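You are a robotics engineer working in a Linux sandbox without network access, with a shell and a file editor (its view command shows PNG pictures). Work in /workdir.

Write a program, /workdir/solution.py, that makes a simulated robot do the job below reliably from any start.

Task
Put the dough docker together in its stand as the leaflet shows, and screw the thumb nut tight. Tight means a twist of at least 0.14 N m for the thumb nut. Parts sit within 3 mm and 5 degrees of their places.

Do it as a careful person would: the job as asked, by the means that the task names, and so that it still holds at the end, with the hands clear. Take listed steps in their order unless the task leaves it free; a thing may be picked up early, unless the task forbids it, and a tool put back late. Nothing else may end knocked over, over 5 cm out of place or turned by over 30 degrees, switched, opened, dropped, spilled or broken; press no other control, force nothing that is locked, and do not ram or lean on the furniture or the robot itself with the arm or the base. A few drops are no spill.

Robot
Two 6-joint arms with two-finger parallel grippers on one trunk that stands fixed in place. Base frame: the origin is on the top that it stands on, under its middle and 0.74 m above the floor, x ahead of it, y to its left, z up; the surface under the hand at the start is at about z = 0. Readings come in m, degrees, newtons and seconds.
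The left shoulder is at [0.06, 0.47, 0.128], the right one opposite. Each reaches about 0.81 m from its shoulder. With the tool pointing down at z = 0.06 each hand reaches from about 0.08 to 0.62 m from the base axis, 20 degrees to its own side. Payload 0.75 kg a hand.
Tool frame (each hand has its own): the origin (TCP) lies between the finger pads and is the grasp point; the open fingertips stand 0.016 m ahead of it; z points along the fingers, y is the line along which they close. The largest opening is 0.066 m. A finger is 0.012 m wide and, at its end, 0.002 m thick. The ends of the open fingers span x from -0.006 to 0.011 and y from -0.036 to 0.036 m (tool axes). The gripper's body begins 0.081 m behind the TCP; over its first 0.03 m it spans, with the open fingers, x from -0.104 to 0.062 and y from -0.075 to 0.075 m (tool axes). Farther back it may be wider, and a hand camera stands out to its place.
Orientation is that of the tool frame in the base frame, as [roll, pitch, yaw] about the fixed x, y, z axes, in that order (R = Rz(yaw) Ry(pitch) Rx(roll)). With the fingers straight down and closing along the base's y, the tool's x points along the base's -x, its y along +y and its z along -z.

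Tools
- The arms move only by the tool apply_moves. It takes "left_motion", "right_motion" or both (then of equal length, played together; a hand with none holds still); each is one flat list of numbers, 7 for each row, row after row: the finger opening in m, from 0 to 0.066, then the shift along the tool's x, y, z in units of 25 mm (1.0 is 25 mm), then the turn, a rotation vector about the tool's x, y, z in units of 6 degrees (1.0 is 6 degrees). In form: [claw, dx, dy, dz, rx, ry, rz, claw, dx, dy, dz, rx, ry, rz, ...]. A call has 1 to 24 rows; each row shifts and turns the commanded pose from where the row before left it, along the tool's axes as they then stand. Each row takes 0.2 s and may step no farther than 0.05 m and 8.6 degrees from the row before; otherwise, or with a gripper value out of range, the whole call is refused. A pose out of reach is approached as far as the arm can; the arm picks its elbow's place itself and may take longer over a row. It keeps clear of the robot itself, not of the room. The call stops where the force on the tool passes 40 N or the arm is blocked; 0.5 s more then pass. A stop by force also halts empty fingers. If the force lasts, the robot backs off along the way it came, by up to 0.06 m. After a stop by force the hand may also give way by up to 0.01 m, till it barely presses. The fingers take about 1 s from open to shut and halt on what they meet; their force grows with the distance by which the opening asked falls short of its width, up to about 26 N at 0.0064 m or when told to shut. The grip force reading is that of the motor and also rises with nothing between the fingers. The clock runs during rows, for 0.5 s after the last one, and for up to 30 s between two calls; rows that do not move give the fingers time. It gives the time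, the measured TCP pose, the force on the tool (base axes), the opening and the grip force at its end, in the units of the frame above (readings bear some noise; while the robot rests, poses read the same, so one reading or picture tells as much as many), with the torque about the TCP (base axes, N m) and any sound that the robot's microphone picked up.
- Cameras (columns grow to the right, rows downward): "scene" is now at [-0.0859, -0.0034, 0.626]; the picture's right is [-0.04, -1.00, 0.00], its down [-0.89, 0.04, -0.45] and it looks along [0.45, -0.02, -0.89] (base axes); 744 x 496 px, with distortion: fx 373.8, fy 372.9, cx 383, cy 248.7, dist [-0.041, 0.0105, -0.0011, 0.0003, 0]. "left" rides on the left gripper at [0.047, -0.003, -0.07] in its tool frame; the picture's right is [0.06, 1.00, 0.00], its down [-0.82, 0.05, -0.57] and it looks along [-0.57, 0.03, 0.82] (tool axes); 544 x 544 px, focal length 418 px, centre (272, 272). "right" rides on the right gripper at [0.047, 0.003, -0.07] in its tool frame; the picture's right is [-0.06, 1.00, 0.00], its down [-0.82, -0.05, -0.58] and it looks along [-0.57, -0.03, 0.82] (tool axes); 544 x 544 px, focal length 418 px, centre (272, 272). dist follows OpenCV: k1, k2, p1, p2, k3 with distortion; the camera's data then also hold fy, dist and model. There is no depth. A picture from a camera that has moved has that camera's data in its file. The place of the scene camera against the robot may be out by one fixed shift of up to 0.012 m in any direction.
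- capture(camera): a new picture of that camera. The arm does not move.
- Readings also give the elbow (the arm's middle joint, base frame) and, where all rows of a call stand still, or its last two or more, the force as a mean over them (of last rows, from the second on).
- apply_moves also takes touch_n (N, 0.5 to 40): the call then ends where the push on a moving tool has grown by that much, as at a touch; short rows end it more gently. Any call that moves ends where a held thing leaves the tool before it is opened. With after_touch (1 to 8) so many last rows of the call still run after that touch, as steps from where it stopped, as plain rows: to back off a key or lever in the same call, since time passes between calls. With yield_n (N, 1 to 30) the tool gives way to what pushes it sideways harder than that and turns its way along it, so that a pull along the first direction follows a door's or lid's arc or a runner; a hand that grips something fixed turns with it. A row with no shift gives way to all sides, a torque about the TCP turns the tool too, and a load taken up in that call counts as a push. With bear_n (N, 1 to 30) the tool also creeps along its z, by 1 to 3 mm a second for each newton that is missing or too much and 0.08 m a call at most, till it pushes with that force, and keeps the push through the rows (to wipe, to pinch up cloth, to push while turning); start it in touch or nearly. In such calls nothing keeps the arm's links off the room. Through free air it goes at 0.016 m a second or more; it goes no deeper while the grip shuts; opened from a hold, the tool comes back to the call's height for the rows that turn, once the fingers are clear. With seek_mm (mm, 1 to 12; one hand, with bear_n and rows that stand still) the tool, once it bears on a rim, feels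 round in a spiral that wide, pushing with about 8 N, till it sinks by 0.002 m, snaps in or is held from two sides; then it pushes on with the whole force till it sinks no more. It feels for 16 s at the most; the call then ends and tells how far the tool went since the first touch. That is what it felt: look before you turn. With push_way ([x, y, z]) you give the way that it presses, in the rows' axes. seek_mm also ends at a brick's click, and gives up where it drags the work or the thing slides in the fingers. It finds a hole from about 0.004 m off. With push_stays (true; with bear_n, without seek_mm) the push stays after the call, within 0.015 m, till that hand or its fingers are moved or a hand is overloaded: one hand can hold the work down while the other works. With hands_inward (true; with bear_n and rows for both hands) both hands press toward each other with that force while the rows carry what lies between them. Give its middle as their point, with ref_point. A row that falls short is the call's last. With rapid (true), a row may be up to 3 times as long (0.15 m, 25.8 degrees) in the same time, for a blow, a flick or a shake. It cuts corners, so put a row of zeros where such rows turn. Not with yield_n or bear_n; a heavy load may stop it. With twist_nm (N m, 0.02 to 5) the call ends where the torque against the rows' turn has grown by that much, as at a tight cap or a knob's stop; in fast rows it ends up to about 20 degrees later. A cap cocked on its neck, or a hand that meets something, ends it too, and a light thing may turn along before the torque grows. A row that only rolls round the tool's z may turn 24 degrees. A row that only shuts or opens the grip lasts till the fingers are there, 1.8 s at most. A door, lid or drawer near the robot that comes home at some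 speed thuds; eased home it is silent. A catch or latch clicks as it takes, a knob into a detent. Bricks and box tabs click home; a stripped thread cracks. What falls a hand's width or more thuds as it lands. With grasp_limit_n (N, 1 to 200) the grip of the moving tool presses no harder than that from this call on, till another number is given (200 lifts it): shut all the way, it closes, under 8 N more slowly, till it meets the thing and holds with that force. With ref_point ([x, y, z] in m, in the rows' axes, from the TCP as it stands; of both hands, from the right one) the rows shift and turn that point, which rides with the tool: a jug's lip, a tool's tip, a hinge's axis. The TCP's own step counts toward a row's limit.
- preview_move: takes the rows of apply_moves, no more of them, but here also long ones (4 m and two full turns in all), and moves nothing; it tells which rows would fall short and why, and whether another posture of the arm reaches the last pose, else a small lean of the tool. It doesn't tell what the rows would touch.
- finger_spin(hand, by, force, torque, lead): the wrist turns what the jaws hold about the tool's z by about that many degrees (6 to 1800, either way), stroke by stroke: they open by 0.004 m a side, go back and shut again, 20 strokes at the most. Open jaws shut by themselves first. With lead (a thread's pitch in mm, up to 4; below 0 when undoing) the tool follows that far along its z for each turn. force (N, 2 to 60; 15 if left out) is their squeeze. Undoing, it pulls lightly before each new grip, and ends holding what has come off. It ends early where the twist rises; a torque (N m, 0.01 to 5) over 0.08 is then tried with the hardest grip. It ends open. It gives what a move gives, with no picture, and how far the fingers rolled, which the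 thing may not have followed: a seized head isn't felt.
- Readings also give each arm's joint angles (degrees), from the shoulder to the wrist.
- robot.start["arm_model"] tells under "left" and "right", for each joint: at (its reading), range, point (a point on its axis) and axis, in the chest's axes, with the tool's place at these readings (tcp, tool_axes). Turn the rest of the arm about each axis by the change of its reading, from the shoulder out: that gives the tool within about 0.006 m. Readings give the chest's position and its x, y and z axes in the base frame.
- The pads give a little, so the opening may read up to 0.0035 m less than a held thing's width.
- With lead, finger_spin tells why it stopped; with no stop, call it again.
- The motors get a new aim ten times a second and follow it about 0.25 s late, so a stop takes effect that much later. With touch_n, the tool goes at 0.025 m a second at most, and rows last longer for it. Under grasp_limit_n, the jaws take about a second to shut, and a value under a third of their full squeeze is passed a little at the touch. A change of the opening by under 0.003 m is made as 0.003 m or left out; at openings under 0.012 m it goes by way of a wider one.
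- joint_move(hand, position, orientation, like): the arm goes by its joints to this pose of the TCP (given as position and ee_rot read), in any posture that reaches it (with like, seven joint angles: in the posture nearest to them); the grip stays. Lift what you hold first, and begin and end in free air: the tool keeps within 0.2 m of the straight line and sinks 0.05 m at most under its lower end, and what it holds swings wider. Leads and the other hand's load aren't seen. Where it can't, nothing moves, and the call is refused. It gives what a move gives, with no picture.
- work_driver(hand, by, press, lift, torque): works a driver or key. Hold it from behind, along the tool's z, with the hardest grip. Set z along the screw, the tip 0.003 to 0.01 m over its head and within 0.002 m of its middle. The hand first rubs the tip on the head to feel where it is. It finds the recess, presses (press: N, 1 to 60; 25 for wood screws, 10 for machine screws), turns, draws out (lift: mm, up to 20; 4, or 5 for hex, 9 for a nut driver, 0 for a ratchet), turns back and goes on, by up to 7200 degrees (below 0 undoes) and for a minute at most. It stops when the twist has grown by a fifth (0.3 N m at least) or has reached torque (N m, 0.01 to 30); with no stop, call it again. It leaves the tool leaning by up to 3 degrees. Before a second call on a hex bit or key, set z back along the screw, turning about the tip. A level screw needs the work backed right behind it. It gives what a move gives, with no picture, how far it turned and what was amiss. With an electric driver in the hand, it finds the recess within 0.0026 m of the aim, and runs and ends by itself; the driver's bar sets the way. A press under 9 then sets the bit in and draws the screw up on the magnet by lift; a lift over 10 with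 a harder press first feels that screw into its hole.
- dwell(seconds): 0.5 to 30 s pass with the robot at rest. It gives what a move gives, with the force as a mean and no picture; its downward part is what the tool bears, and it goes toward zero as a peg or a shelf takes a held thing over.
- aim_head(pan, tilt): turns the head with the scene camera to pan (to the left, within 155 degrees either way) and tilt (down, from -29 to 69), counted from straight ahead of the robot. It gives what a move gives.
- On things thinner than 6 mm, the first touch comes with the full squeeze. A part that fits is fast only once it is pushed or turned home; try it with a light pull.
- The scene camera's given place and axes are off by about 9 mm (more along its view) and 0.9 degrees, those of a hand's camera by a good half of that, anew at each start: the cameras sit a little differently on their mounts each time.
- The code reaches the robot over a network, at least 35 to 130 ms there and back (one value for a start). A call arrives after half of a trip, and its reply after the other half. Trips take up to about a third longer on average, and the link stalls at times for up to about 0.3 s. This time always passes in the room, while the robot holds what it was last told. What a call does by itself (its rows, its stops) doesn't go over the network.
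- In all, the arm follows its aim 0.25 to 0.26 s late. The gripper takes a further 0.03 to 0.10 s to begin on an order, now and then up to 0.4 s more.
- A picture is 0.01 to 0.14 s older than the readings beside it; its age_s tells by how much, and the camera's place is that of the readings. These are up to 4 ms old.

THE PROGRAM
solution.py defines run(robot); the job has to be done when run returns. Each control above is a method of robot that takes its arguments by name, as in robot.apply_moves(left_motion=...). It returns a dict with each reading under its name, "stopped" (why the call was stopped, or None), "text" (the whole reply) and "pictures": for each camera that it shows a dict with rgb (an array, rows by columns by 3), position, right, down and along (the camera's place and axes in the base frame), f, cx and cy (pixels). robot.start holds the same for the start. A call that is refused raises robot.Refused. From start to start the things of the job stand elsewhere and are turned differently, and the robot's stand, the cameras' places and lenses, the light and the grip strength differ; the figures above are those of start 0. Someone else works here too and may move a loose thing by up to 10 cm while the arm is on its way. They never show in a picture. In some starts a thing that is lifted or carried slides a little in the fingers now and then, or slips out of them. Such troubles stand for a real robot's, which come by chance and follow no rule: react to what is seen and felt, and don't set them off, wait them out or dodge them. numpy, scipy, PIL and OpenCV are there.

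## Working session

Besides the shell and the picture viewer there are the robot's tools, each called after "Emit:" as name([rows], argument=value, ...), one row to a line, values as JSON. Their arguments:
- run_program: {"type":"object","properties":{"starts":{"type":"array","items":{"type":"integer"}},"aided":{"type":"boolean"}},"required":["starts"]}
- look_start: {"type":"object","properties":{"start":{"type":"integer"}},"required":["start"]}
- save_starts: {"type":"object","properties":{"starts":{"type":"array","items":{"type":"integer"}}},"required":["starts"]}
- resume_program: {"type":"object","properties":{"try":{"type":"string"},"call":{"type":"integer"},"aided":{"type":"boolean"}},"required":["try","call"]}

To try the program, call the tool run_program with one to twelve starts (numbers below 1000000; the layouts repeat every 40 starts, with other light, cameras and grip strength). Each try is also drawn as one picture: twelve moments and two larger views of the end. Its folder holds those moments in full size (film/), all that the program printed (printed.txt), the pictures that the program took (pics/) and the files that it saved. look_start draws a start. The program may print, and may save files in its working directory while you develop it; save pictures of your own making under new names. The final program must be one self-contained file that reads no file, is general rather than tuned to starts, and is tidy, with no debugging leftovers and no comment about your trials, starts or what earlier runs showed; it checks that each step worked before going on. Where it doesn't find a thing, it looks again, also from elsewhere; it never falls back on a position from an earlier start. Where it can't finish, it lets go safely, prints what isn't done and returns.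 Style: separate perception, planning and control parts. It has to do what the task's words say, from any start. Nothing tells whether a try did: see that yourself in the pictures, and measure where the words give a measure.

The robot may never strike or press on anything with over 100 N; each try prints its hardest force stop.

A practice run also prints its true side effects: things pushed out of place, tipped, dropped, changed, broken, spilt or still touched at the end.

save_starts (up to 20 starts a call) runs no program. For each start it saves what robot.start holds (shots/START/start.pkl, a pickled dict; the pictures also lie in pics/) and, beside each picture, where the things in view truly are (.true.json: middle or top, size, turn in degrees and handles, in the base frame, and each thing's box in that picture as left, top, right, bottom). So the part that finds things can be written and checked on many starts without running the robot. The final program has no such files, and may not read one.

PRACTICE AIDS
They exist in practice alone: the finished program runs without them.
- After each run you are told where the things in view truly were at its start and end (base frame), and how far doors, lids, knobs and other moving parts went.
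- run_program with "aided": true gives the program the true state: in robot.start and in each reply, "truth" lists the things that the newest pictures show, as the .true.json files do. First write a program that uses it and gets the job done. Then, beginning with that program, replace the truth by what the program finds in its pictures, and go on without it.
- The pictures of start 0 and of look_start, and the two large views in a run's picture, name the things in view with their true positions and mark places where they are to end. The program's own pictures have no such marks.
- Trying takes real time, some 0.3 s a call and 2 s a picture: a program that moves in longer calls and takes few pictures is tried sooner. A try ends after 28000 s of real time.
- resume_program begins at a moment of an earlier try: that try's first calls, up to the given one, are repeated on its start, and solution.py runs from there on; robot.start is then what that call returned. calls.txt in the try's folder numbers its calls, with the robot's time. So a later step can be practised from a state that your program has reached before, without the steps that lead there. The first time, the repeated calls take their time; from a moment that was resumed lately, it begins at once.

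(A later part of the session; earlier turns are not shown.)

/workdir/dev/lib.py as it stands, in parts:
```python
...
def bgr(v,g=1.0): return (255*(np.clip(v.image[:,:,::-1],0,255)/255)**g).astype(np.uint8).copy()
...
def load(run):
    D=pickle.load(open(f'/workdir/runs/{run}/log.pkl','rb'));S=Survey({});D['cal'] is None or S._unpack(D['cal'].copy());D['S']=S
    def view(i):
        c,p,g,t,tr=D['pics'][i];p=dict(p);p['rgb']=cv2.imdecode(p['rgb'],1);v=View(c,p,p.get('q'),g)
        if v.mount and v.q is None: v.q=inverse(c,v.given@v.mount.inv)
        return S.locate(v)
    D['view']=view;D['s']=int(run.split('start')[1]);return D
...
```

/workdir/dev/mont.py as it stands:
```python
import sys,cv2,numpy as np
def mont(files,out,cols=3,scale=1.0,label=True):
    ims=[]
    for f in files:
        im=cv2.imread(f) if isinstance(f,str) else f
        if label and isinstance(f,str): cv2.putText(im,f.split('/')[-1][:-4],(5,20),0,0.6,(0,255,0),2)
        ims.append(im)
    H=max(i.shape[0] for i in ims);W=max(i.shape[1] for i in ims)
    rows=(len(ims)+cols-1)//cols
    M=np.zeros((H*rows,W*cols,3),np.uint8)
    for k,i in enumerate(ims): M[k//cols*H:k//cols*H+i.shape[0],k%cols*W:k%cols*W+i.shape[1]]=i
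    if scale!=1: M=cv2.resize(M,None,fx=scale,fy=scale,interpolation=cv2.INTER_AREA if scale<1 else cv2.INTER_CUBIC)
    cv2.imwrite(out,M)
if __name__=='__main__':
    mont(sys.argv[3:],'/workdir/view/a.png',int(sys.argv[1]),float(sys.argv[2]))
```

```bash
cd /workdir/dev; cat lib.py; cat t68.py; for f in ../runs/033_*/say.txt; do echo $f; awk '/===== 11/{f=1} f' $f | grep -E " (tip|on|stack|nut|held|hover) " | head -14 | cut -c1-150; done | head -150
```

```text
import glob,pickle,json,sys,time
sys.path.insert(0,'/workdir/dev')
_src=''.join(open(f).read() for f in sorted(glob.glob('/workdir/dev/src/*.py')))
open('/workdir/dev/_all.py','w').write(_src)
from _all import *
import _all
from mont import mont
np.set_printoptions(precision=4,suppress=True,linewidth=170)
def bgr(v,g=1.0): return (255*(np.clip(v.image[:,:,::-1],0,255)/255)**g).astype(np.uint8).copy()
def dots(im,px,c=(0,255,0),k=1):
    for p in np.asarray(px).reshape(-1,2):
        if abs(p).max()<5000: cv2.circle(im,(int(((p[0]+0.5)*k-0.5)*16),int(((p[1]+0.5)*k-0.5)*16)),14,c,-1,cv2.LINE_AA,4)
def truth(s): return json.load(open(f'/workdir/shots/{s%40}/pics/000_scene.true.json'))['things']
def start(s): return pickle.load(open(f'/workdir/shots/{s}/start.pkl','rb'))
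def true_parts(s):
    T=truth(s);out=[]
    S=true_survey(s)
    for t in T:
        k=[k for k in KINDS if k.name==t['name']]
        if not k: continue
        c=np.array(t['centre']);R=rot(EZ*t['yaw']*DEG)
        if t['tilt']>3:
            best=None
            for n in ('blue','yellow'):
                F=S.frame(n);l=F.inv@c;h=np.array(SLABS[n][:2])/2
                d=np.abs(l[:2])-h;i=np.argmax(d)
                if best is None or d[i]<best[0]: best=(d[i],F.R[:,i]*np.sign(l[i]))
            R=rot(np.cross(EZ,best[1])*t['tilt']*DEG)@R
        out.append(Part(k[0],Pose(c,R)))
    return out
def true_survey(s):
    cal=pickle.load(open('/workdir/dev/scene_cal.pkl','rb'));S=Survey({});S._unpack(cal[s%40].copy());T=truth(s)
    for n in ('blue','yellow','stand','leaflet'):
        t=[t for t in T if n in t['name']]
        if t:
            t=t[0];yaw=wrap(t['yaw']*DEG+math.pi/2,math.pi)
            S.places[n]=np.r_[np.array(t['centre'][:2])-(heading(yaw)[:2]*0.0965 if n=='leaflet' else 0),yaw]
    return S
def load(run):
    D=pickle.load(open(f'/workdir/runs/{run}/log.pkl','rb'));S=Survey({});D['cal'] is None or S._unpack(D['cal'].copy());D['S']=S
    def view(i):
        c,p,g,t,tr=D['pics'][i];p=dict(p);p['rgb']=cv2.imdecode(p['rgb'],1);v=View(c,p,p.get('q'),g)
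        if v.mount and v.q is None: v.q=inverse(c,v.given@v.mount.inv)
        return S.locate(v)
    D['view']=view;D['s']=int(run.split('start')[1]);return D
def runs(n): return sorted((r.split('/')[-1] for r in glob.glob(f'/workdir/runs/{n:03d}_start*')),key=lambda r:int(r.split('start')[1]))
def draw_part(v,part,camera=None,r=60,k=2,text=''):
    fr=(camera or v.pose).inv@part.pose;c=v.pixels(fr.p)
    im=cv2.resize(cv2.getRectSubPix(bgr(v),(2*r,2*r),tuple(map(float,c))),None,fx=k,fy=k,interpolation=cv2.INTER_CUBIC)
    for o,col in ((silhouette,(0,255,0)),(face_lines,(255,0,255))):
        px=v.pixels(fr@o(part.kind,fr.inv.p)[0]);dots(im,px[v.sees(px)]-c+r-0.5,col,k)
    cv2.putText(im,text,(2,12),0,0.42,(0,0,0),3);cv2.putText(im,text,(2,12),0,0.42,(255,255,255),1)
    return im
from lib import *
import re
sq=lambda s:re.sub(r'\s+',' ',s).replace('[ ','[').replace(' ]',']')
for n in map(int,sys.argv[1:]):
  for run in runs(n):
    txt=open(f'/workdir/runs/{run}/say.txt').read()
    i=txt.find('===== 11 thumb')
    if i<0: continue
    D=pickle.load(open(f'/workdir/runs/{run}/log.pkl','rb'))
    L=txt[i:].split('\n');cnt=0
    ax0=np.array([t['centre'] for t in D['pics'][0][4]+D['pics'][1][4]+D['pics'][2][4] if 'stand' in t['name']][0][:2])+(0,0.07)
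    for k,l in enumerate(L):
        if '   on ' in l and cnt<2:
            cnt+=1
            j=max(m for m in range(k) if 'hover' in L[m]);held=L[k-1]
            pic=int(l.split()[1][1:])
            def tr(p):
                t=[t for t in (D['pics'][p][4] or []) if 'nut' in t['name']] if p<len(D['pics']) else []
                return '%s t%s'%(sq(str(((np.array(t[0]['centre'])-(*ax0,0))*1000).round().astype(int))),t[0]['tilt']) if t else '-'
            print(run[1:3],run[9:],'lean',held.split('lean')[1][:5],'|',' '.join(sq(re.search(r'\[[^\]]*\]',m)[0]) for m in L[j:k-1] if '[' in m),'| on',sq(l.split('on')[1]),'|',tr(pic),'>',tr(pic+1))
../runs/033_start800/say.txt
906 #133 ===== 11 thumb nut [   2.  -168.5   14. ] s0.09 loose 1
927 #137   held p[ 3.8 -0.  12.8] lean 41.6 roll -0.0 s0.74 gap 24.8
933 #138   held p[ 3.7 -0.1 12.8] lean 41.5 roll 0.1 s0.76 gap 24.8
933 #138   tip [-0.9 -0.5  0. ] 20.5
938 #138   hover [-0.4 -0.2 -2.9]
941 #139   held p[ 3.4 -0.1 12.5] lean 44.1 roll 0.4 s0.73 gap 24.8
941 #139   on [-0.2  0.4  1. ] tilt 1.7 []
946 #140 stack [ 1.2 -0.8  3.2] s0.68 sight 23
968 #141 nut [170.2  58.1 161.2] tilt 0.4 s0.74
989 #142 nut [169.7  57.8 159.7] tilt 1.0 s0.86
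1009 #143 nut [170.7  57.8 158.8] tilt 0.7 s0.86
1028 #144 nut [170.1  57.9 158.2] tilt 0.9 s0.81
1046 #145 nut [170.2  57.3 156.8] tilt 0.7 s0.83
1068 #146 nut [170.1  57.7 155.9] tilt 0.6 s0.83
../runs/033_start802/say.txt
853 #124 ===== 11 thumb nut [ 173.  -201.5   14. ] s0.11 loose 1
880 #128   held p[ 4.5  0.  12.1] lean 25.9 roll 1.8 s0.81 gap 25.2
892 #129   held p[ 4.5  0.  12.2] lean 25.8 roll 1.6 s0.84 gap 25.2
892 #129   tip [1.7 1.1 0. ] 26.2
897 #129   hover [ 0.2 -0.  -1.3]
901 #130   held p[ 4.4  0.1 12.2] lean 25.9 roll 1.0 s0.79 gap 25.2
901 #130   on [-0.4 -0.1 -3.6] tilt 1.5 []
907 #131 stack [ 0.6 -0.3 -0.3] s0.74 sight 23
927 #132 nut [172.2  53.9 159.6] tilt 0.8 s0.74
948 #133 nut [171.6  53.7 158. ] tilt 0.9 s0.78
968 #134 nut [171.8  54.5 157. ] tilt 0.8 s0.78
986 #135 nut [171.9  53.9 156. ] tilt 0.5 s0.85
1008 #136 nut [171.7  53.6 155. ] tilt 0.7 s0.79
1030 #137 nut [172.1  53.7 154.1] tilt 0.6 s0.79
../runs/033_start803/say.txt
794 #121 ===== 11 thumb nut [  15.5 -302.    14. ] s0.14 loose 1
813 #125   held p[ 4.5 -0.  12.3] lean 56.8 roll 0.1 s0.94 gap 25.2
823 #126 ===== 11 thumb nut [ 122.  -285.5   14. ] s0.14 loose 1
848 #130   held p[ 4.6 -0.  12.9] lean 24.3 roll -0.1 s0.76 gap 24.9
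855 #131   held p[ 4.4 -0.1 12.9] lean 24.0 roll 0.4 s0.80 gap 24.9
855 #131   tip [-0.5  0.3  0. ] 40.6
860 #131   hover [-0.1  0.5 -2.1]
864 #132   held p[ 4.4 -0.1 12.9] lean 23.5 roll 0.6 s0.78 gap 24.9
864 #132   on [-0.   0.1 -2.3] tilt 0.8 []
875 #133 stack [ 0.1 -1.8  0. ] s0.78 sight 32
894 #134 nut [221.7  59.5 160.3] tilt 0.8 s0.75
914 #135 nut [221.6  60.2 158.6] tilt 0.9 s0.82
937 #136 nut [222.3  60.4 157.6] tilt 0.3 s0.86
957 #137 nut [221.9  59.4 156.4] tilt 0.4 s0.85
../runs/033_start804/say.txt
901 #134 ===== 11 thumb nut [  47.  -231.5   14. ] s0.16 loose 1
926 #138   held p[ 5.3 -0.1 11.7] lean 24.5 roll 0.3 s0.83 gap 25.2
930 #139   held p[ 5.1 -0.2 11.6] lean 24.8 roll 1.0 s0.80 gap 25.2
930 #139   tip [ 0.3 -0.8  0. ] 38.3
934 #139   hover [ 0.1  0.1 -2.2]
937 #140   held p[ 5.1 -0.1 11.6] lean 24.7 roll 1.0 s0.66 gap 25.2
937 #140   on [-0.6  0.4  0.5] tilt 1.3 []
945 #141 stack [ 0.6 -0.7  2.8] s0.71 sight 24
966 #142 nut [170.1  60.2 163. ] tilt 0.1 s0.73
986 #143 nut [169.3  59.2 161.8] tilt 0.2 s0.85
1005 #144 nut [169.3  59.4 161. ] tilt 0.3 s0.78
1024 #145 nut [170.2  59.6 159.8] tilt 0.4 s0.78
1043 #146 nut [170.2  59.7 159.1] tilt 0.2 s0.81
1061 #147 nut [169.9  60.1 158. ] tilt 0.4 s0.83
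../runs/033_start807/say.txt
859 #126 ===== 11 thumb nut [ 224.  -159.5   14. ] s0.08 loose 1
894 #130   held p[ 3.7 -0.1 11.7] lean 29.1 roll 1.4 s0.78 gap 25.2
898 #131   held p[ 3.8 -0.1 11.7] lean 28.9 roll 2.3 s0.81 gap 25.2
898 #131   tip [-0.6  1.   0. ] 23.3
904 #131   hover [-0.2 -0.4 -2.5]
908 #132   held p[ 4.  -0.1 11.6] lean 29.1 roll 2.2 s0.65 gap 25.2
908 #132   on [-0.7 -0.3 -2.5] tilt 1.4 []
915 #133 stack [ 0.5 -0.5  0.9] s0.71 sight 24
935 #134 nut [169.9  57.6 160.6] tilt 0.6 s0.72
958 #135 nut [169.2  57.4 158.8] tilt 0.4 s0.83
978 #136 nut [169.3  57.3 157.8] tilt 0.3 s0.81
998 #137 nut [169.4  58.  156.7] tilt 0.5 s0.83
1019 #138 nut [169.  57. 156.] tilt 0.5 s0.88
1040 #139 nut [169.1  57.4 154.7] tilt 0.6 s0.88
../runs/033_start808/say.txt
816 #121 ===== 11 thumb nut [ 261.5 -237.5   14. ] s0.11 loose 1
845 #125   held p[ 3.3  0.  11.4] lean 24.9 roll 0.3 s0.79 gap 25.0
856 #126   held p[ 3.4 -0.1 11.1] lean 25.1 roll 0.8 s0.80 gap 25.0
856 #126   tip [-1.2  2.   0. ] 34.6
862 #126   hover [ 0.3  0.6 -3.4]
866 #127   held p[ 3.3 -0.1 11.4] lean 25.0 roll 1.3 s0.84 gap 25.0
866 #127   on [ 1.  -0.3 -2.9] tilt 1.8 []
877 #128 stack [ 0.8 -2.2 -0.1] s0.83 sight 31
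897 #129 nut [225.5  10.9 162.1] tilt 0.4 s0.76
917 #130 nut [224.4  10.  160.9] tilt 0.7 s0.87
939 #131 nut [224.9   9.9 159.9] tilt 0.5 s0.90
960 #132 nut [224.8  10.2 158.9] tilt 0.8 s0.87
977 #133 nut [225.3  10.9 158. ] tilt 0.7 s0.86
997 #134 nut [225.   11.  156.9] tilt 0.5 s0.84
../runs/033_start810/say.txt
811 #128 ===== 11 thumb nut [ 183.5 -315.5   14. ] s0.15 loose 1
836 #132   held p[ 3.2  0.1 10.7] lean 24.6 roll -0.8 s0.76 gap 24.9
843 #133   held p[ 2.8  0.  12.4] lean 25.2 roll -0.9 s0.77 gap 24.9
843 #133   tip [0.4 0.8 0. ] 26.4
850 #133   hover [ 0.1  0.4 -1.3]
854 #134   held p[ 2.8  0.1 12.6] lean 25.8 roll -0.7 s0.76 gap 24.9
854 #134   on [ 1.   0.5 -3.6] tilt 0.9 []
859 #135 stack [ 0.3 -0.3  0.5] s0.74 sight 24
879 #136 nut [172.4  55.9 162.4] tilt 0.4 s0.74
898 #137 nut [173.5  55.6 160.9] tilt 0.4 s0.89
918 #138 nut [173.3  55.  160.1] tilt 0.4 s0.85
936 #139 nut [173.1  54.9 159.2] tilt 0.4 s0.83
954 #140 nut [173.6  54.9 158.2] tilt 0.3 s0.81
974 #141 nut [173.4  54.8 157.2] tilt 0.5 s0.80
../runs/033_start811/say.txt
846 #128 ===== 11 thumb nut [ -29.5 -194.    14. ] s0.12 loose 1
866 #132   held p[ 2.1 -0.3 13.3] lean 67.1 roll -1.1 s0.90 gap 25.1
877 #133 ===== 11 thumb nut [ 128.  -258.5   14. ] s0.09 loose 1
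902 #137   held p[ 3.7  0.  13.8] lean 23.5 roll -0.8 s0.72 gap 24.8
909 #138   held p[ 3.2  0.  14.2] lean 24.0 roll -0.8 s0.82 gap 24.8
909 #138   tip [-1.2  0.7  0. ] 30.6
916 #138   hover [ 0.4 -0.1 -4.3]
921 #139   held p[ 3.3  0.  14.1] lean 24.6 roll -0.8 s0.79 gap 24.8
921 #139   on [ 1.1  0.8 -2.8] tilt 1.1 []
925 #139   hover [-0.4  0.1 -2.4]
929 #140   held p[ 3.2 -0.  14.3] lean 24.7 roll -1.0 s0.75 gap 25.1
929 #140   on [-0.4 -0.  -2.7] tilt 0.2 []
940 #141 stack [ 0.5 -3.2 -1. ] s0.75 sight 31
958 #142 nut [167.2  62.2 164.3] tilt 0.2 s0.79
../runs/033_start813/say.txt
838 #120 ===== 11 thumb nut [ 246.5 -285.5   14. ] s0.26 loose 1
863 #124   held p[ 3.4 -0.  12.6] lean 43.5 roll 0.7 s0.72 gap 24.8
875 #125   held p[ 3.3 -0.1 12.7] lean 44.4 roll -1.8 s0.76 gap 24.8
875 #125   tip [-1.4  3.4  0. ] 30.6
879 #126   held p[ 3.2 -0.1 13.1] lean 45.5 roll 1.3 s0.83 gap 24.8
879 #126   tip [0.5 2.5 0. ] 12.0
883 #126   hover [-0.3 -0.1 -2.6]
887 #127   held p[ 3.2 -0.  13.1] lean 45.7 roll 0.2 s0.69 gap 24.8
887 #127   on [ 0.3  0.  -2.7] tilt 2.1 []
892 #128 stack [-0.  -4.9 -0. ] s0.28 sight 23
896 #129 stack [-3.   3.5  0.9] s0.36 sight 23
898 #130 stack [ 3.7 -3.8  2.6] s0.38 sight 10
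954 #141 ===== 11 thumb nut [  74.  -159.5   14. ] s0.08 loose 0
962 #143 SETBACK there is no thumb nut where one seemed to lie 
../runs/033_start815/say.txt
896 #132 ===== 11 thumb nut [ 230. -275.   14.] s0.10 loose 1
919 #136   held p[ 4.  -0.  11.3] lean 24.3 roll 0.4 s0.66 gap 25.2
928 #137   held p[ 3.8 -0.1 11.3] lean 24.6 roll 0.4 s0.83 gap 25.2
928 #137   tip [0.5 0.9 0. ] 36.4
937 #137   hover [ 0.6 -0.8 -2.8]
941 #138   held p[ 3.6 -0.  11. ] lean 24.7 roll 1.2 s0.80 gap 25.2
941 #138   on [-0.6 -0.4 -1.9] tilt 2.4 []
949 #139 stack [ 1.2 -0.8  1. ] s0.67 sight 23
971 #140 nut [173.3  57.2 161.5] tilt 0.4 s0.76
991 #141 nut [173.5  57.4 160.3] tilt 0.4 s0.89
1010 #142 nut [173.7  57.3 159.2] tilt 0.3 s0.86
1031 #143 nut [173.9  57.6 158.2] tilt 0.4 s0.89
1053 #144 nut [173.9  57.5 157.1] tilt 0.1 s0.87
1073 #145 nut [173.1  57.1 156.1] tilt 0.3 s0.88
```

```bash
cd /workdir/dev; cat > t72.py <<'EOF'
from lib import *
D=load('033_start813')
ims=[bgr(D['view'](i)) for i in range(124,131)]
im=np.vstack([np.hstack(ims[1:4]),np.hstack(ims[4:7])])
cv2.imwrite('/tmp/a.png',im)
EOF
python3 t72.py; grep -E " tip " ../runs/033_start813/say.txt; sed -n '/^8[789][0-9] /p' ../runs/033_start813/say.txt | cut -c1-160; grep -nE "^ *[0-9]+" ../runs/033_start813/calls.txt | awk '$0 ~ /88[0-9]\.[0-9]|89[0-2]\.[0-9]/' | cut -c1-200 | head -30
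```

```text
139 #24   tip [0.5 1.7 0. ] 24.6
142 #25   tip [1.6 2.  0. ] 16.2
202 #33   tip [ 0.3 -1.   0. ] 13.8
204 #34   tip [-0.  -1.6  0. ] 9.8
273 #42   tip [1.8 2.2 0. ] 13.0
332 #50   tip [-0.2 -1.2  0. ] 9.2
392 #58   tip [0.3 2.7 0. ] 21.9
394 #59   tip [1.1 2.4 0. ] 26.7
458 #67   tip [ 0.2 -1.1  0. ] 11.4
510 #75   tip [1.  2.6 0. ] 19.4
566 #83   tip [-0.1 -1.1  0. ] 15.3
618 #91   tip [0.3 2.7 0. ] 23.4
711 #104   tip [ 0.1 -1.1  0. ] 13.0
813 #117   tip [0.2 2.4 0. ] 21.3
875 #125   tip [-1.4  3.4  0. ] 30.6
879 #126   tip [0.5 2.5 0. ] 12.0
874 #124 at axle [ 73.   4. 103.  34.  37. 124.] [array([ 4., 28., 53.]), array([  4., -29.,  52.])]
875 #125   held p[ 3.3 -0.1 12.7] lean 44.4 roll -1.8 s0.76 gap 24.8
875 #125   tip [-1.4  3.4  0. ] 30.6
879 #126   held p[ 3.2 -0.1 13.1] lean 45.5 roll 1.3 s0.83 gap 24.8
879 #126   tip [0.5 2.5 0. ] 12.0
883 #126   settle [-0.3 -0.1  0.4 -0.4  0.5  0.6]
883 #126   hover [-0.3 -0.1 -2.6]
884 #126   down [-0.2 -0.   2.6] [2.6, 5.6, 4.8]
885 #126   down [ 0.4 -1.1  2.6] [2.8, 5.4, 6.8]
886 #126   down [ 0.3 -1.   2.6] [3.2, 5.8, 6.5]
887 #127   held p[ 3.2 -0.  13.1] lean 45.7 roll 0.2 s0.69 gap 24.8
887 #127   on [ 0.3  0.  -2.7] tilt 2.1 []
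892 #128 stack [-0.  -4.9 -0. ] s0.28 sight 23
896 #129 stack [-3.   3.5  0.9] s0.36 sight 23
898 #130 stack [ 3.7 -3.8  2.6] s0.38 sight 10
711:711 881.1 s apply_moves
712:712 882.2 s apply_moves
713:713 883.1 s apply_moves
714:714 884.1 s apply_moves
715:715 884.9 s apply_moves
716:716 885.8 s apply_moves
717:717 886.9 s dwell
718:718 887.0 s capture
719:719 888.6 s apply_moves
720:720 890.0 s apply_moves
721:721 890.2 s preview_move
722:722 891.2 s apply_moves
723:723 892.4 s dwell
724:724 892.5 s capture
725:725 892.7 s preview_move
```

View /tmp/a.png

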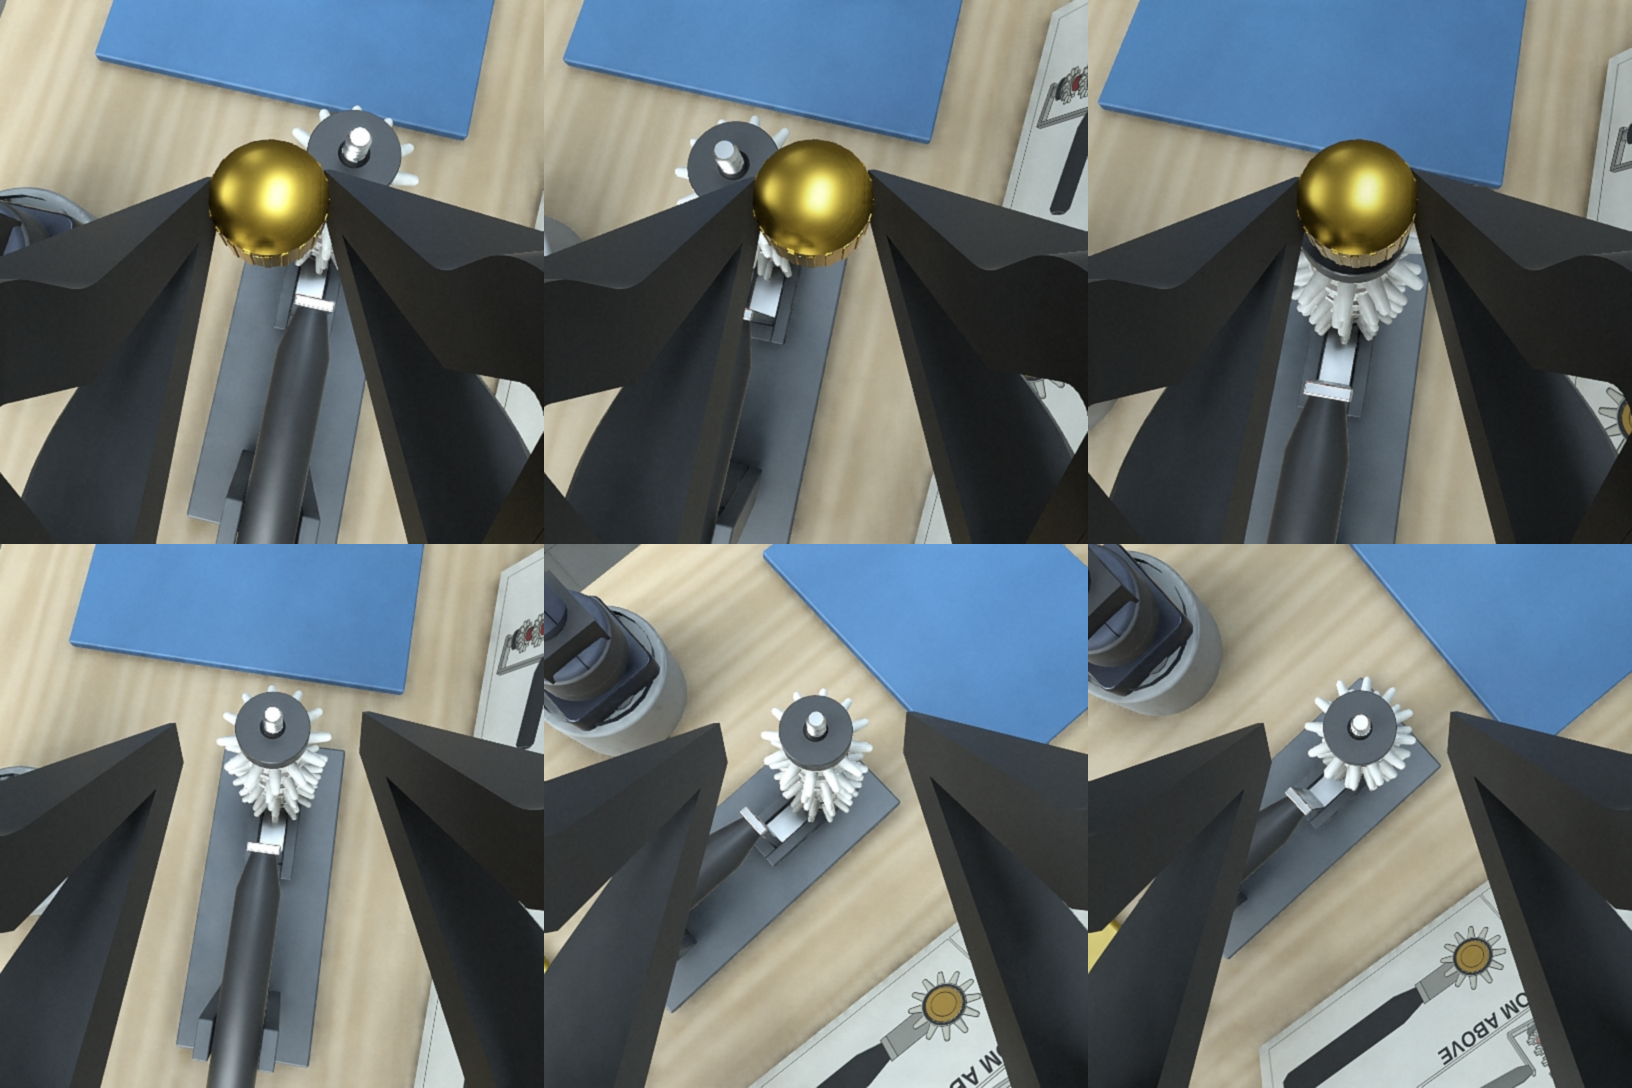

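```bash
cd /workdir/dev; cat src/55_poses.py; sed -n '/^def tip_lookouts/,/^def [a-z_]*(/p;/^def on_tip/,/^def /p;/^def threading_attitudes/,/^def /p;/^def threadable_leans/,/^def /p' src/65_grasps.py src/60_planning.py
```

```text
# =============================================================================
# Perception: the exact pose of a part, and the axle's tip
# =============================================================================

def circle(count):
    return np.array([heading(angle) for angle in np.arange(count) * 2 * math.pi / count])


RIM, BORE_RIM, PINS = circle(48), circle(20), circle(12)
PIN_SECTIONS = np.array([[18.5, 2.5], [21.2, 2.1], [23.8, 1.75]]) * MM      # from the wheel's axis, and the pin's radius there


def rims(kind, eye):
    """Each circular edge of a part: its points, their outward directions, and how many of its two faces the eye sees."""
    slopes = unit(np.diff(kind.profile, axis=0))
    for (radius, z), before, after in zip(kind.profile[1:], slopes, slopes[1:]):
        normals = [RIM * slope[1] - EZ * slope[0] for slope in (before, after)]
        outwards = unit(normals[0] + normals[1])
        points = RIM * radius + EZ * z - 0.0002 * outwards
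        yield points, outwards, sum(np.sum(normal * (eye - points), axis=1) > 0 for normal in normals)


def hub_outline(kind, eye):
    """Pieces of the outline of a part's round body, each as points, tangents and outward directions."""
    pieces = [(points[faces == 1], np.cross(EZ, RIM[faces == 1]), out[faces == 1]) for points, out, faces in rims(kind, eye)]
    aside = np.hypot(eye[0], eye[1])
    for side in (-1, 1) if aside > 0.3 * abs(eye[2]) else ():
        out = np.tile(heading(math.atan2(eye[1], eye[0]) + side * math.acos(min(1.0, kind.hub / aside))), (3, 1))
        pieces.append((out * kind.hub + np.outer(np.linspace(*kind.profile[1:3, 1], 5)[1:4], EZ), np.tile(EZ, (3, 1)), out))
    return pieces


def pins_outline(eye):
    """The like pieces for the sides and ends of a wheel's pins."""
    across = unit(np.cross(PINS, eye))
    pieces = [(PINS * reach + side * girth * across, PINS - side * 0.14 * across, side * across)
              for side in (-1, 1) for reach, girth in PIN_SECTIONS]
    return pieces + [(PINS * WHEEL.radius, across, PINS)]


def against_wheel(points, eye):
    """Which points an eye sees in front of or behind a wheel's hub or pins."""
    rays = unit(points - eye)
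    to_pins = (PINS[:, None] * PIN_SECTIONS[:, :1]).reshape(-1, 3) - eye
    misses = np.sum(to_pins ** 2, axis=1) - (rays @ to_pins.T) ** 2
    at_faces = (np.array([[-0.5], [0.5]]) * WHEEL.height - eye[2]) / (rays[:, 2] + 1e-12)
    nearest = np.clip(-rays[:, :2] @ eye[:2] / np.sum(rays[:, :2] ** 2, axis=1), at_faces.min(0), at_faces.max(0))
    return (np.any(misses < np.tile(PIN_SECTIONS[:, 1], len(PINS)) ** 2, axis=1)
            | (np.linalg.norm(eye[:2] + rays[:, :2] * nearest[:, None], axis=1) < WHEEL.hub))


def silhouette(kind, eye):
    """Points on a part's outer outline and their anticlockwise tangents, all in its own frame."""
    from_above = abs(unit(eye)[2]) > 0.6
    pieces = ([] if kind is WHEEL and from_above else hub_outline(kind, eye)) + (pins_outline(eye) if kind is WHEEL else [])
    points, tangents, outwards = (np.vstack(column) for column in zip(*pieces))
    normals = unit(np.cross(tangents, eye - points))
    sides = np.sign(np.sum(normals * outwards, axis=1))[:, None]
    keep = ~against_wheel(points + 0.0008 * sides * normals, eye) if kind is WHEEL else slice(None)
    return points[keep], (tangents * sides)[keep]


def face_lines(kind, eye):
    """Points and tangents on the circles that show within a part's outline."""
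    side = math.copysign(1, eye[2])
    edge, _, faces = list(rims(kind, eye))[int(side > 0)]
    points = edge[faces >= (1 if kind is WHEEL else 2)][::2]
    if abs(eye[2]) > 0.35 * np.linalg.norm(eye) and (kind is not NUT or side < 0):
        points = np.vstack([points, BORE_RIM * BORE_RADIUS + EZ * side * (kind.height / 2 - 0.001)])
    return points, unit(np.cross(EZ, points))


def grain_of(image):
    """For each pixel, how clearly fine lines run through it and across which direction, as a vector at twice that angle."""
    shade = cv2.GaussianBlur(np.log(image[..., 0] + image[..., 1] + 30), (0, 0), 0.7)
    fine = shade - cv2.GaussianBlur(shade, (0, 0), 2)
    x, y = cv2.Sobel(fine, -1, 1, 0), cv2.Sobel(fine, -1, 0, 1)
    moments = cv2.GaussianBlur(np.dstack([x * x - y * y, 2 * x * y, x * x + y * y]), (0, 0), 1.5)
    return moments[..., :2] / (moments[..., 2:] + 2 * np.median(moments[..., 2]) + 1e-9)


class Sighting:
    """A view in which one part is looked for. `camera` is its pose in the frame that the part is sought in."""

    def __init__(self, view, kind, camera=None):
        self.view, self.kind, self.camera = view, kind, camera or view.pose
        self.signal = view.image if kind is NUT else standing_out(kind, view.image)
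        self.faint = 1 + 0.012 * np.median(view.image[::8, ::8, 1])
        self.grain = grain_of(view.image) if kind is NUT else None

    def edges(self, pose, reach):
        """Model points, the edges found for them, their normals, and how many points were in sight."""
        frame = self.camera.inv @ pose
        found, count = [], 0
        for outline, image in ((silhouette, self.signal), (face_lines, self.view.image)):
            points, tangents = outline(self.kind, frame.inv.p)
            px, normals = edge_normals(self.view, frame, points, tangents)
            keep = self.view.sees(px)
            edges, strength = find_edges(image, px[keep], normals[keep], reach)
            strong = strength > self.faint
            found.append((points[keep][strong], edges[strong], normals[keep][strong]))
            count += keep.sum()
        return *(np.vstack(column) for column in zip(*found)), count

    def knurling(self, pose):
        """From -1 to 1, how well lines along the nut's axis show on its side."""
        frame = self.camera.inv @ pose
        points = (circle(96)[:, None] * NUT.hub + np.linspace(-0.007, 0.004, 6)[:, None] * EZ).reshape(-1, 3)
        px, normals = edge_normals(self.view, frame, points, EZ)
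        weights = np.maximum(0, np.sum(unit(points * (1, 1, 0)) * unit(frame.inv.p - points), axis=1) - 0.12) * self.view.sees(px)
        x, y = normals.T
        return weights @ np.sum(sample(self.grain, px) * np.c_[x * x - y * y, 2 * x * y], axis=1) / (weights.sum() + 10)

    def contradicts(self, pose):
        """Whether the nut shows a hole where this pose has its dome, or none where it has its hole."""
        frame = self.camera.inv @ pose
        facing = unit(frame.inv.p)[2]
        spokes = BORE_RIM[:, None] * np.linspace(0.003, 0.01, 15)[:, None] + EZ * math.copysign(NUT.height / 2, facing)
        shades = np.log(sample(self.view.image, self.view.pixels(frame @ spokes)) + 15)
        steps = np.linalg.norm(np.diff(shades, axis=1), axis=2)
        shows_hole = np.median(steps[:, :6].max(axis=1)) > 3.5 * np.median(steps[:, 8:].max(axis=1))
        return abs(facing) > 0.35 and shows_hole != (facing < 0)

    def credit(self, pose):
        """A factor for the support of a pose: the shiny nut has so many edges that they alone do not settle it."""
        if self.kind is not NUT:
            return 1.0
        return (1 + 0.8 * np.clip(self.knurling(pose), -0.4, 0.3)) * (0.6 if self.contradicts(pose) else 1)

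    def search(self, point, spread, attitudes):
        """For each trial attitude, the part at its best place across the line of sight."""
        depth = (self.camera.inv @ point)[2]
        scale = self.view.f / depth
        steps = np.arange(-spread, spread + 1e-4, 0.0011) * scale
        shifts = np.array(list(itertools.product(steps, steps)))
        blurred = cv2.GaussianBlur(self.signal, (0, 0), 0.0003 * scale)
        cap, results = 12 * self.faint, []
        for attitude in attitudes:
            frame = self.camera.inv @ Pose(point, attitude)
            outlines = [outline(self.kind, frame.inv.p) for outline in (silhouette, face_lines)[:1 + (self.kind is NUT)]]
            px, normals = edge_normals(self.view, frame, *(np.vstack(column) for column in zip(*outlines)))
            keep = self.view.sees(px)

            def fall(distance):
                inner, outer = ((px + side * distance * scale * normals)[keep] + shifts[:, None] for side in (-1, 1))
                return sample(blurred, inner) - sample(blurred, outer)

            step = np.linalg.norm(2 * fall(0.0007) - fall(0.0014), axis=2) if self.kind is NUT else fall(0.0008)
            scores = np.clip(step, -cap, cap).sum(1) / (keep.sum() + 8) / cap
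            shift = self.camera.R[:, :2] @ shifts[scores.argmax()] / scale
            results.append(Part(self.kind, Pose(point + shift, attitude), scores.max()))
        return results


def best_of(parts):
    return max(parts, key=lambda part: part.support)


def refine(sightings, pose, sigma, reaches=(6, 4, 2.5, 2), shifts=()):
    """Fit a part's pose to the edges in some sightings, near a first guess with these standard errors.

    All sightings but the last may be shifted a little, so that the answer suits the hand where it now is.
    """
    x = np.r_[np.zeros(6), np.ravel(shifts)]
    sigma = np.r_[sigma, np.full(len(x) - 6, 0.0015)]

    def placed(trial, k):
        shift = sightings[k].camera.R[:, :2] @ np.r_[trial[6:], 0, 0][2 * k:2 * k + 2]
        return pose.nudged(trial[:6]).shifted(shift)

    def residuals(trial):
        return np.concatenate([np.sum((s.view.pixels((s.camera.inv @ placed(trial, k)) @ points) - edges) * normals, 1)
                               for k, (s, (points, edges, normals, _)) in enumerate(zip(sightings, matches))])

    for reach in reaches:
        matches = [s.edges(placed(x, k), reach) for k, s in enumerate(sightings)]
        for _ in range(2):
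            x = least_squares_step(residuals, x, sigma / 3, scale=max(0.6, reach / 4))
    fits = np.split(np.exp(-residuals(x) ** 2 / 1.5), np.cumsum([len(match[0]) for match in matches])[:-1])
    supports = [s.credit(placed(x, k)) * (fits[k].sum() + 1e-3) / (matches[k][3] + 3) for k, s in enumerate(sightings)]
    return Part(sightings[0].kind, pose.nudged(x[:6]), 1 / np.mean(1 / np.array(supports)))


def spins(kind):
    return [rot(EZ * k * PIN_PITCH / 6) for k in range(6 if kind is WHEEL else 1)]


def trial_attitudes(kind):
    tilts = {WHEEL: (22, 40), NUT: (22, 40, 62, 90, 118, 145, 172)}.get(kind, (22, 40, 62, 90))
    axes = [np.eye(3)] + [rot(heading(turn * DEG) * tilt * DEG) for tilt in tilts for turn in range(0, 360, 30)]
    return [axis @ spin for axis in axes for spin in spins(kind)]


LOOSE = np.r_[[20 * DEG] * 3, 0.008, 0.008, 0.003]
LYING_FLAT = np.r_[0.01 * DEG, 0.01 * DEG, 10 * DEG, 0.008, 0.008, 0.0003]


def fit_to_sights(sightings, hits, sigma, height=None):
    """Refine a pose from where each sighting's search hit on it: where their lines of sight cross, or at a given height."""
    sights = [unit(hit.pose.p - s.camera.p) for s, hit in zip(sightings, hits)]
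    point, way = hits[-1].pose.p, sights[-1]

    def shifts_at(centre):
        return np.array([np.cross(sight, np.cross(hit.pose.p - centre, sight)) @ s.camera.R[:, :2]
                         for s, hit, sight in zip(sightings[:-1], hits, sights)]).ravel()

    slope = shifts_at(point + way) - shifts_at(point)
    along = -slope @ shifts_at(point) / (slope @ slope + 0.03) if height is None else (height - point[2]) / way[2]
    centre = point + along * way
    return refine(sightings, Pose(centre, hits[-1].pose.R), sigma, shifts=shifts_at(centre))


def measure_part(views, kind, point):
    """The pose of a part that lies within some millimetres of a point."""
    sightings = [Sighting(view, kind) for view in views]
    searches = (s.search(point, 0.014, trial_attitudes(kind)) for s in sightings)
    ranked = sorted(zip(*searches), key=lambda hits: -sum(hit.support for hit in hits))
    part = best_of(fit_to_sights(sightings, hits, LOOSE) for hits in ranked[:8 if kind is WHEEL else 24])
    if kind is not NUT and part.tilt > math.pi / 2:
        part.pose = part.pose @ TURNED_OVER
    level = next(hits for hits in ranked if hits[0].tilt < FLAT)
    flat = best_of(fit_to_sights(sightings, level, LYING_FLAT, floor + kind.height / 2) for floor in (0, BOARD_HEIGHT))
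    if part.tilt < FLAT or flat.support > (0.8 if part.tilt < 2 * FLAT else 0.93) * part.support:
        return Part(kind, flat.pose, max(flat.support, part.support))
    return part


def find_again(view, part):
    """A part's pose from one more view, close by. Its size in the picture tells how far off it is."""
    sightings = [Sighting(view, part.kind)]
    tilt = 0.01 * DEG if part.tilt < FLAT else 2 * DEG
    sigma = np.r_[tilt, tilt, 4 * DEG, 0.003, 0.003, 0.002]
    guesses = part.pose, sightings[0].search(part.pose.p, 0.009, [part.pose.R])[0].pose
    return best_of(refine(sightings, pose, sigma, (10, 6, 4, 2.5, 2)) for pose in guesses)


def find_held(view, before):
    """The part between the fingers, in the tool's frame. It may have slid or swung round since it lay there before."""
    sightings = [Sighting(view, before.kind, view.mount)]
    sigma = np.r_[[5 * DEG] * 3, [0.002] * 3]
    swings = sorted(range(-66, 67, 6), key=abs) if before.kind is NUT else (0, -10, 10, -20, 20)
    slid, *swung = sightings[0].search(before.pose.p, 0.006, [rot(EY * swing * DEG) @ before.pose.R for swing in swings])
    held, other = (best_of(refine(sightings, guess.pose, sigma, reaches) for guess in guesses
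                           for reaches in ((10, 6, 4, 2.5, 2), (6, 4, 4, 2.5, 2))) for guesses in ((before, slid), swung))
    return other if other.support > 1.25 * held.support else held


def fits_gap(kind, gap):
    """Whether the fingers' opening is that of a sound grip across a part."""
    return -0.004 < gap - 2 * kind.radius < 0.0015


def find_stacked(view, kind, seat):
    """The part that best fits a view near its seat on the axle."""
    sightings = [Sighting(view, kind)]
    sigma = np.r_[[(3 if kind is NUT else 1) * DEG] * 2, 6 * DEG, 0.002, 0.002, 0.002]
    hits = sorted(sightings[0].search(seat.p, 0.004, [seat.R @ spin for spin in spins(kind)]), key=lambda hit: -hit.support)
    return best_of(refine(sightings, pose, sigma) for pose in [seat] + [hit.pose for hit in hits[:3]])


def find_tip(view, guess, spread):
    """The middle of the axle's flat end, an even disc with a rim, and how clearly it shows."""
    steps = np.arange(-spread, spread + 1e-4, 0.0003)
    centres = guess + np.array(list(itertools.product(steps, steps, [0])))

    def shades(radius):
        return sample(view.image, view.project(centres[:, None] + radius * RIM[::2]))

    face = np.concatenate([shades(0.0005), shades(0.0014), shades(TIP_RADIUS - 0.0007)], axis=1)
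    shade = face.mean(1, keepdims=True)
    unevenness = np.linalg.norm(face - shade, axis=2).mean(1)
    rim = np.sqrt(np.linalg.norm(shades(TIP_RADIUS + 0.0004) - shades(TIP_RADIUS - 0.0003), axis=2)).mean(1) ** 2
    clarity = rim / (unevenness + 3) * view.sees(view.project(centres))
    best, x = centres[clarity.argmax()], np.zeros(2)
    px, normals = edge_normals(view, view.pose.inv, best + TIP_RADIUS * RIM, np.cross(EZ, RIM))
    edges, strength = find_edges(view.image, px, normals, 1.5)
    keep = strength > 0.4 * np.median(strength)
    for _ in range(3):
        x = least_squares_step(lambda t: np.sum((view.project(best + np.r_[t, 0] + TIP_RADIUS * RIM) - edges) * normals, 1)[keep],
                               x, [0.0003] * 2, scale=0.6)
    return best + np.r_[x, 0], float(clarity.max())


def on_tip(held, tip, attitude):
    """The tool pose in which the part in the hand just meets the axle's tip."""
    return Pose(tip + EZ * held.kind.height / 2, attitude) @ held.pose.inv


def tip_lookouts(pilot, view, held, tip, level):
def tip_lookouts(pilot, view, held, tip, level):
    """Tool poses near one at the tip, the best first, from which the camera of a view sees it past the part in the hand."""
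    body, options, chosen = Obstacles([part_solid(held)]), [], []
    for shift in itertools.product(np.arange(-9, 10) * 0.005, np.arange(-9, 10) * 0.005, [LOOK_HEIGHT]):
        seen = level.shifted(shift).inv @ tip
        in_camera = view.mount.inv @ seen
        room = min(body.distances(np.linspace(view.mount.p, seen, 40)).min(), 0.008)
        while room > 0.004 and not view.sees(view.pixels(in_camera), (room + 0.002) * view.f / in_camera[2]):
            room -= 0.001
        if room > 0.004:
            between_fingers = unit(in_camera)[1] > unit(view.mount.inv @ held.pose.p)[1]
            options.append((np.linalg.norm(shift) - 4 * room + 0.02 * between_fingers, level.shifted(shift)))
    for _, lookout in sorted(options, key=lambda option: option[0]):
        if all(np.linalg.norm(lookout.p - other.p) > 0.012 for other in chosen) and pilot.posture(lookout, 0.006) is not None:
            chosen.append(lookout)
    return chosen[:4]


def threading_attitudes(pilot, held, tip, stand):
def threading_attitudes(pilot, held, tip, stand):
    """Upright attitudes in which the part in the hand can go on the axle; a wheel's pins line up with the stand."""
    options = []
    for turn in np.arange(0, 2 * math.pi - 0.01, PIN_PITCH / (1 if held.kind is WHEEL else 2)):
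        attitude = stand.R @ rot(EZ * turn)
        level = on_tip(held, tip, attitude)
        poses = level, level.shifted(-THREADING_DEPTH * EZ), level.shifted(LOOK_HEIGHT * EZ)
        postures = [pilot.posture(pose, 0.008) for pose in poses]
        if all(q is not None for q in postures):
            q = postures[0]
            cramped = max(max(0.0, 1 - joint_room(p) / (3 * DEG)) for p in postures)
            stretched = max(0.0, 55 * DEG - q[2])
            options.append((2 * cramped + 2 * stretched + abs(q[3]) + 0.12 * gravity_torques(pilot.model.hand, q)[1]
                            + 0.05 * abs(q[5]), attitude))
    return [attitude for _, attitude in sorted(options, key=lambda option: option[0])]


def threadable_leans(pilot, kind, tip, stand):
def threadable_leans(pilot, kind, tip, stand):
    """Those leans of a grasp with which this arm can bring a part of a kind onto the axle."""
    in_hand = (Part(kind, Pose(PINCH, (rot(EZ * PIN_PITCH / 2) @ tool_attitude(0, lean)).T)) for lean in THREADING_LEANS[kind])
    return [lean for lean, held in zip(THREADING_LEANS[kind], in_hand) if threading_attitudes(pilot, held, tip, stand)]


NUT_GRIP = np.array([0.0, 0.0, 0.013])               # on the last joint's axis, with the fingertips clear of the bush
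STROKE_START, STROKE = 150 * DEG, 280 * DEG


def clockwise(hand):
```

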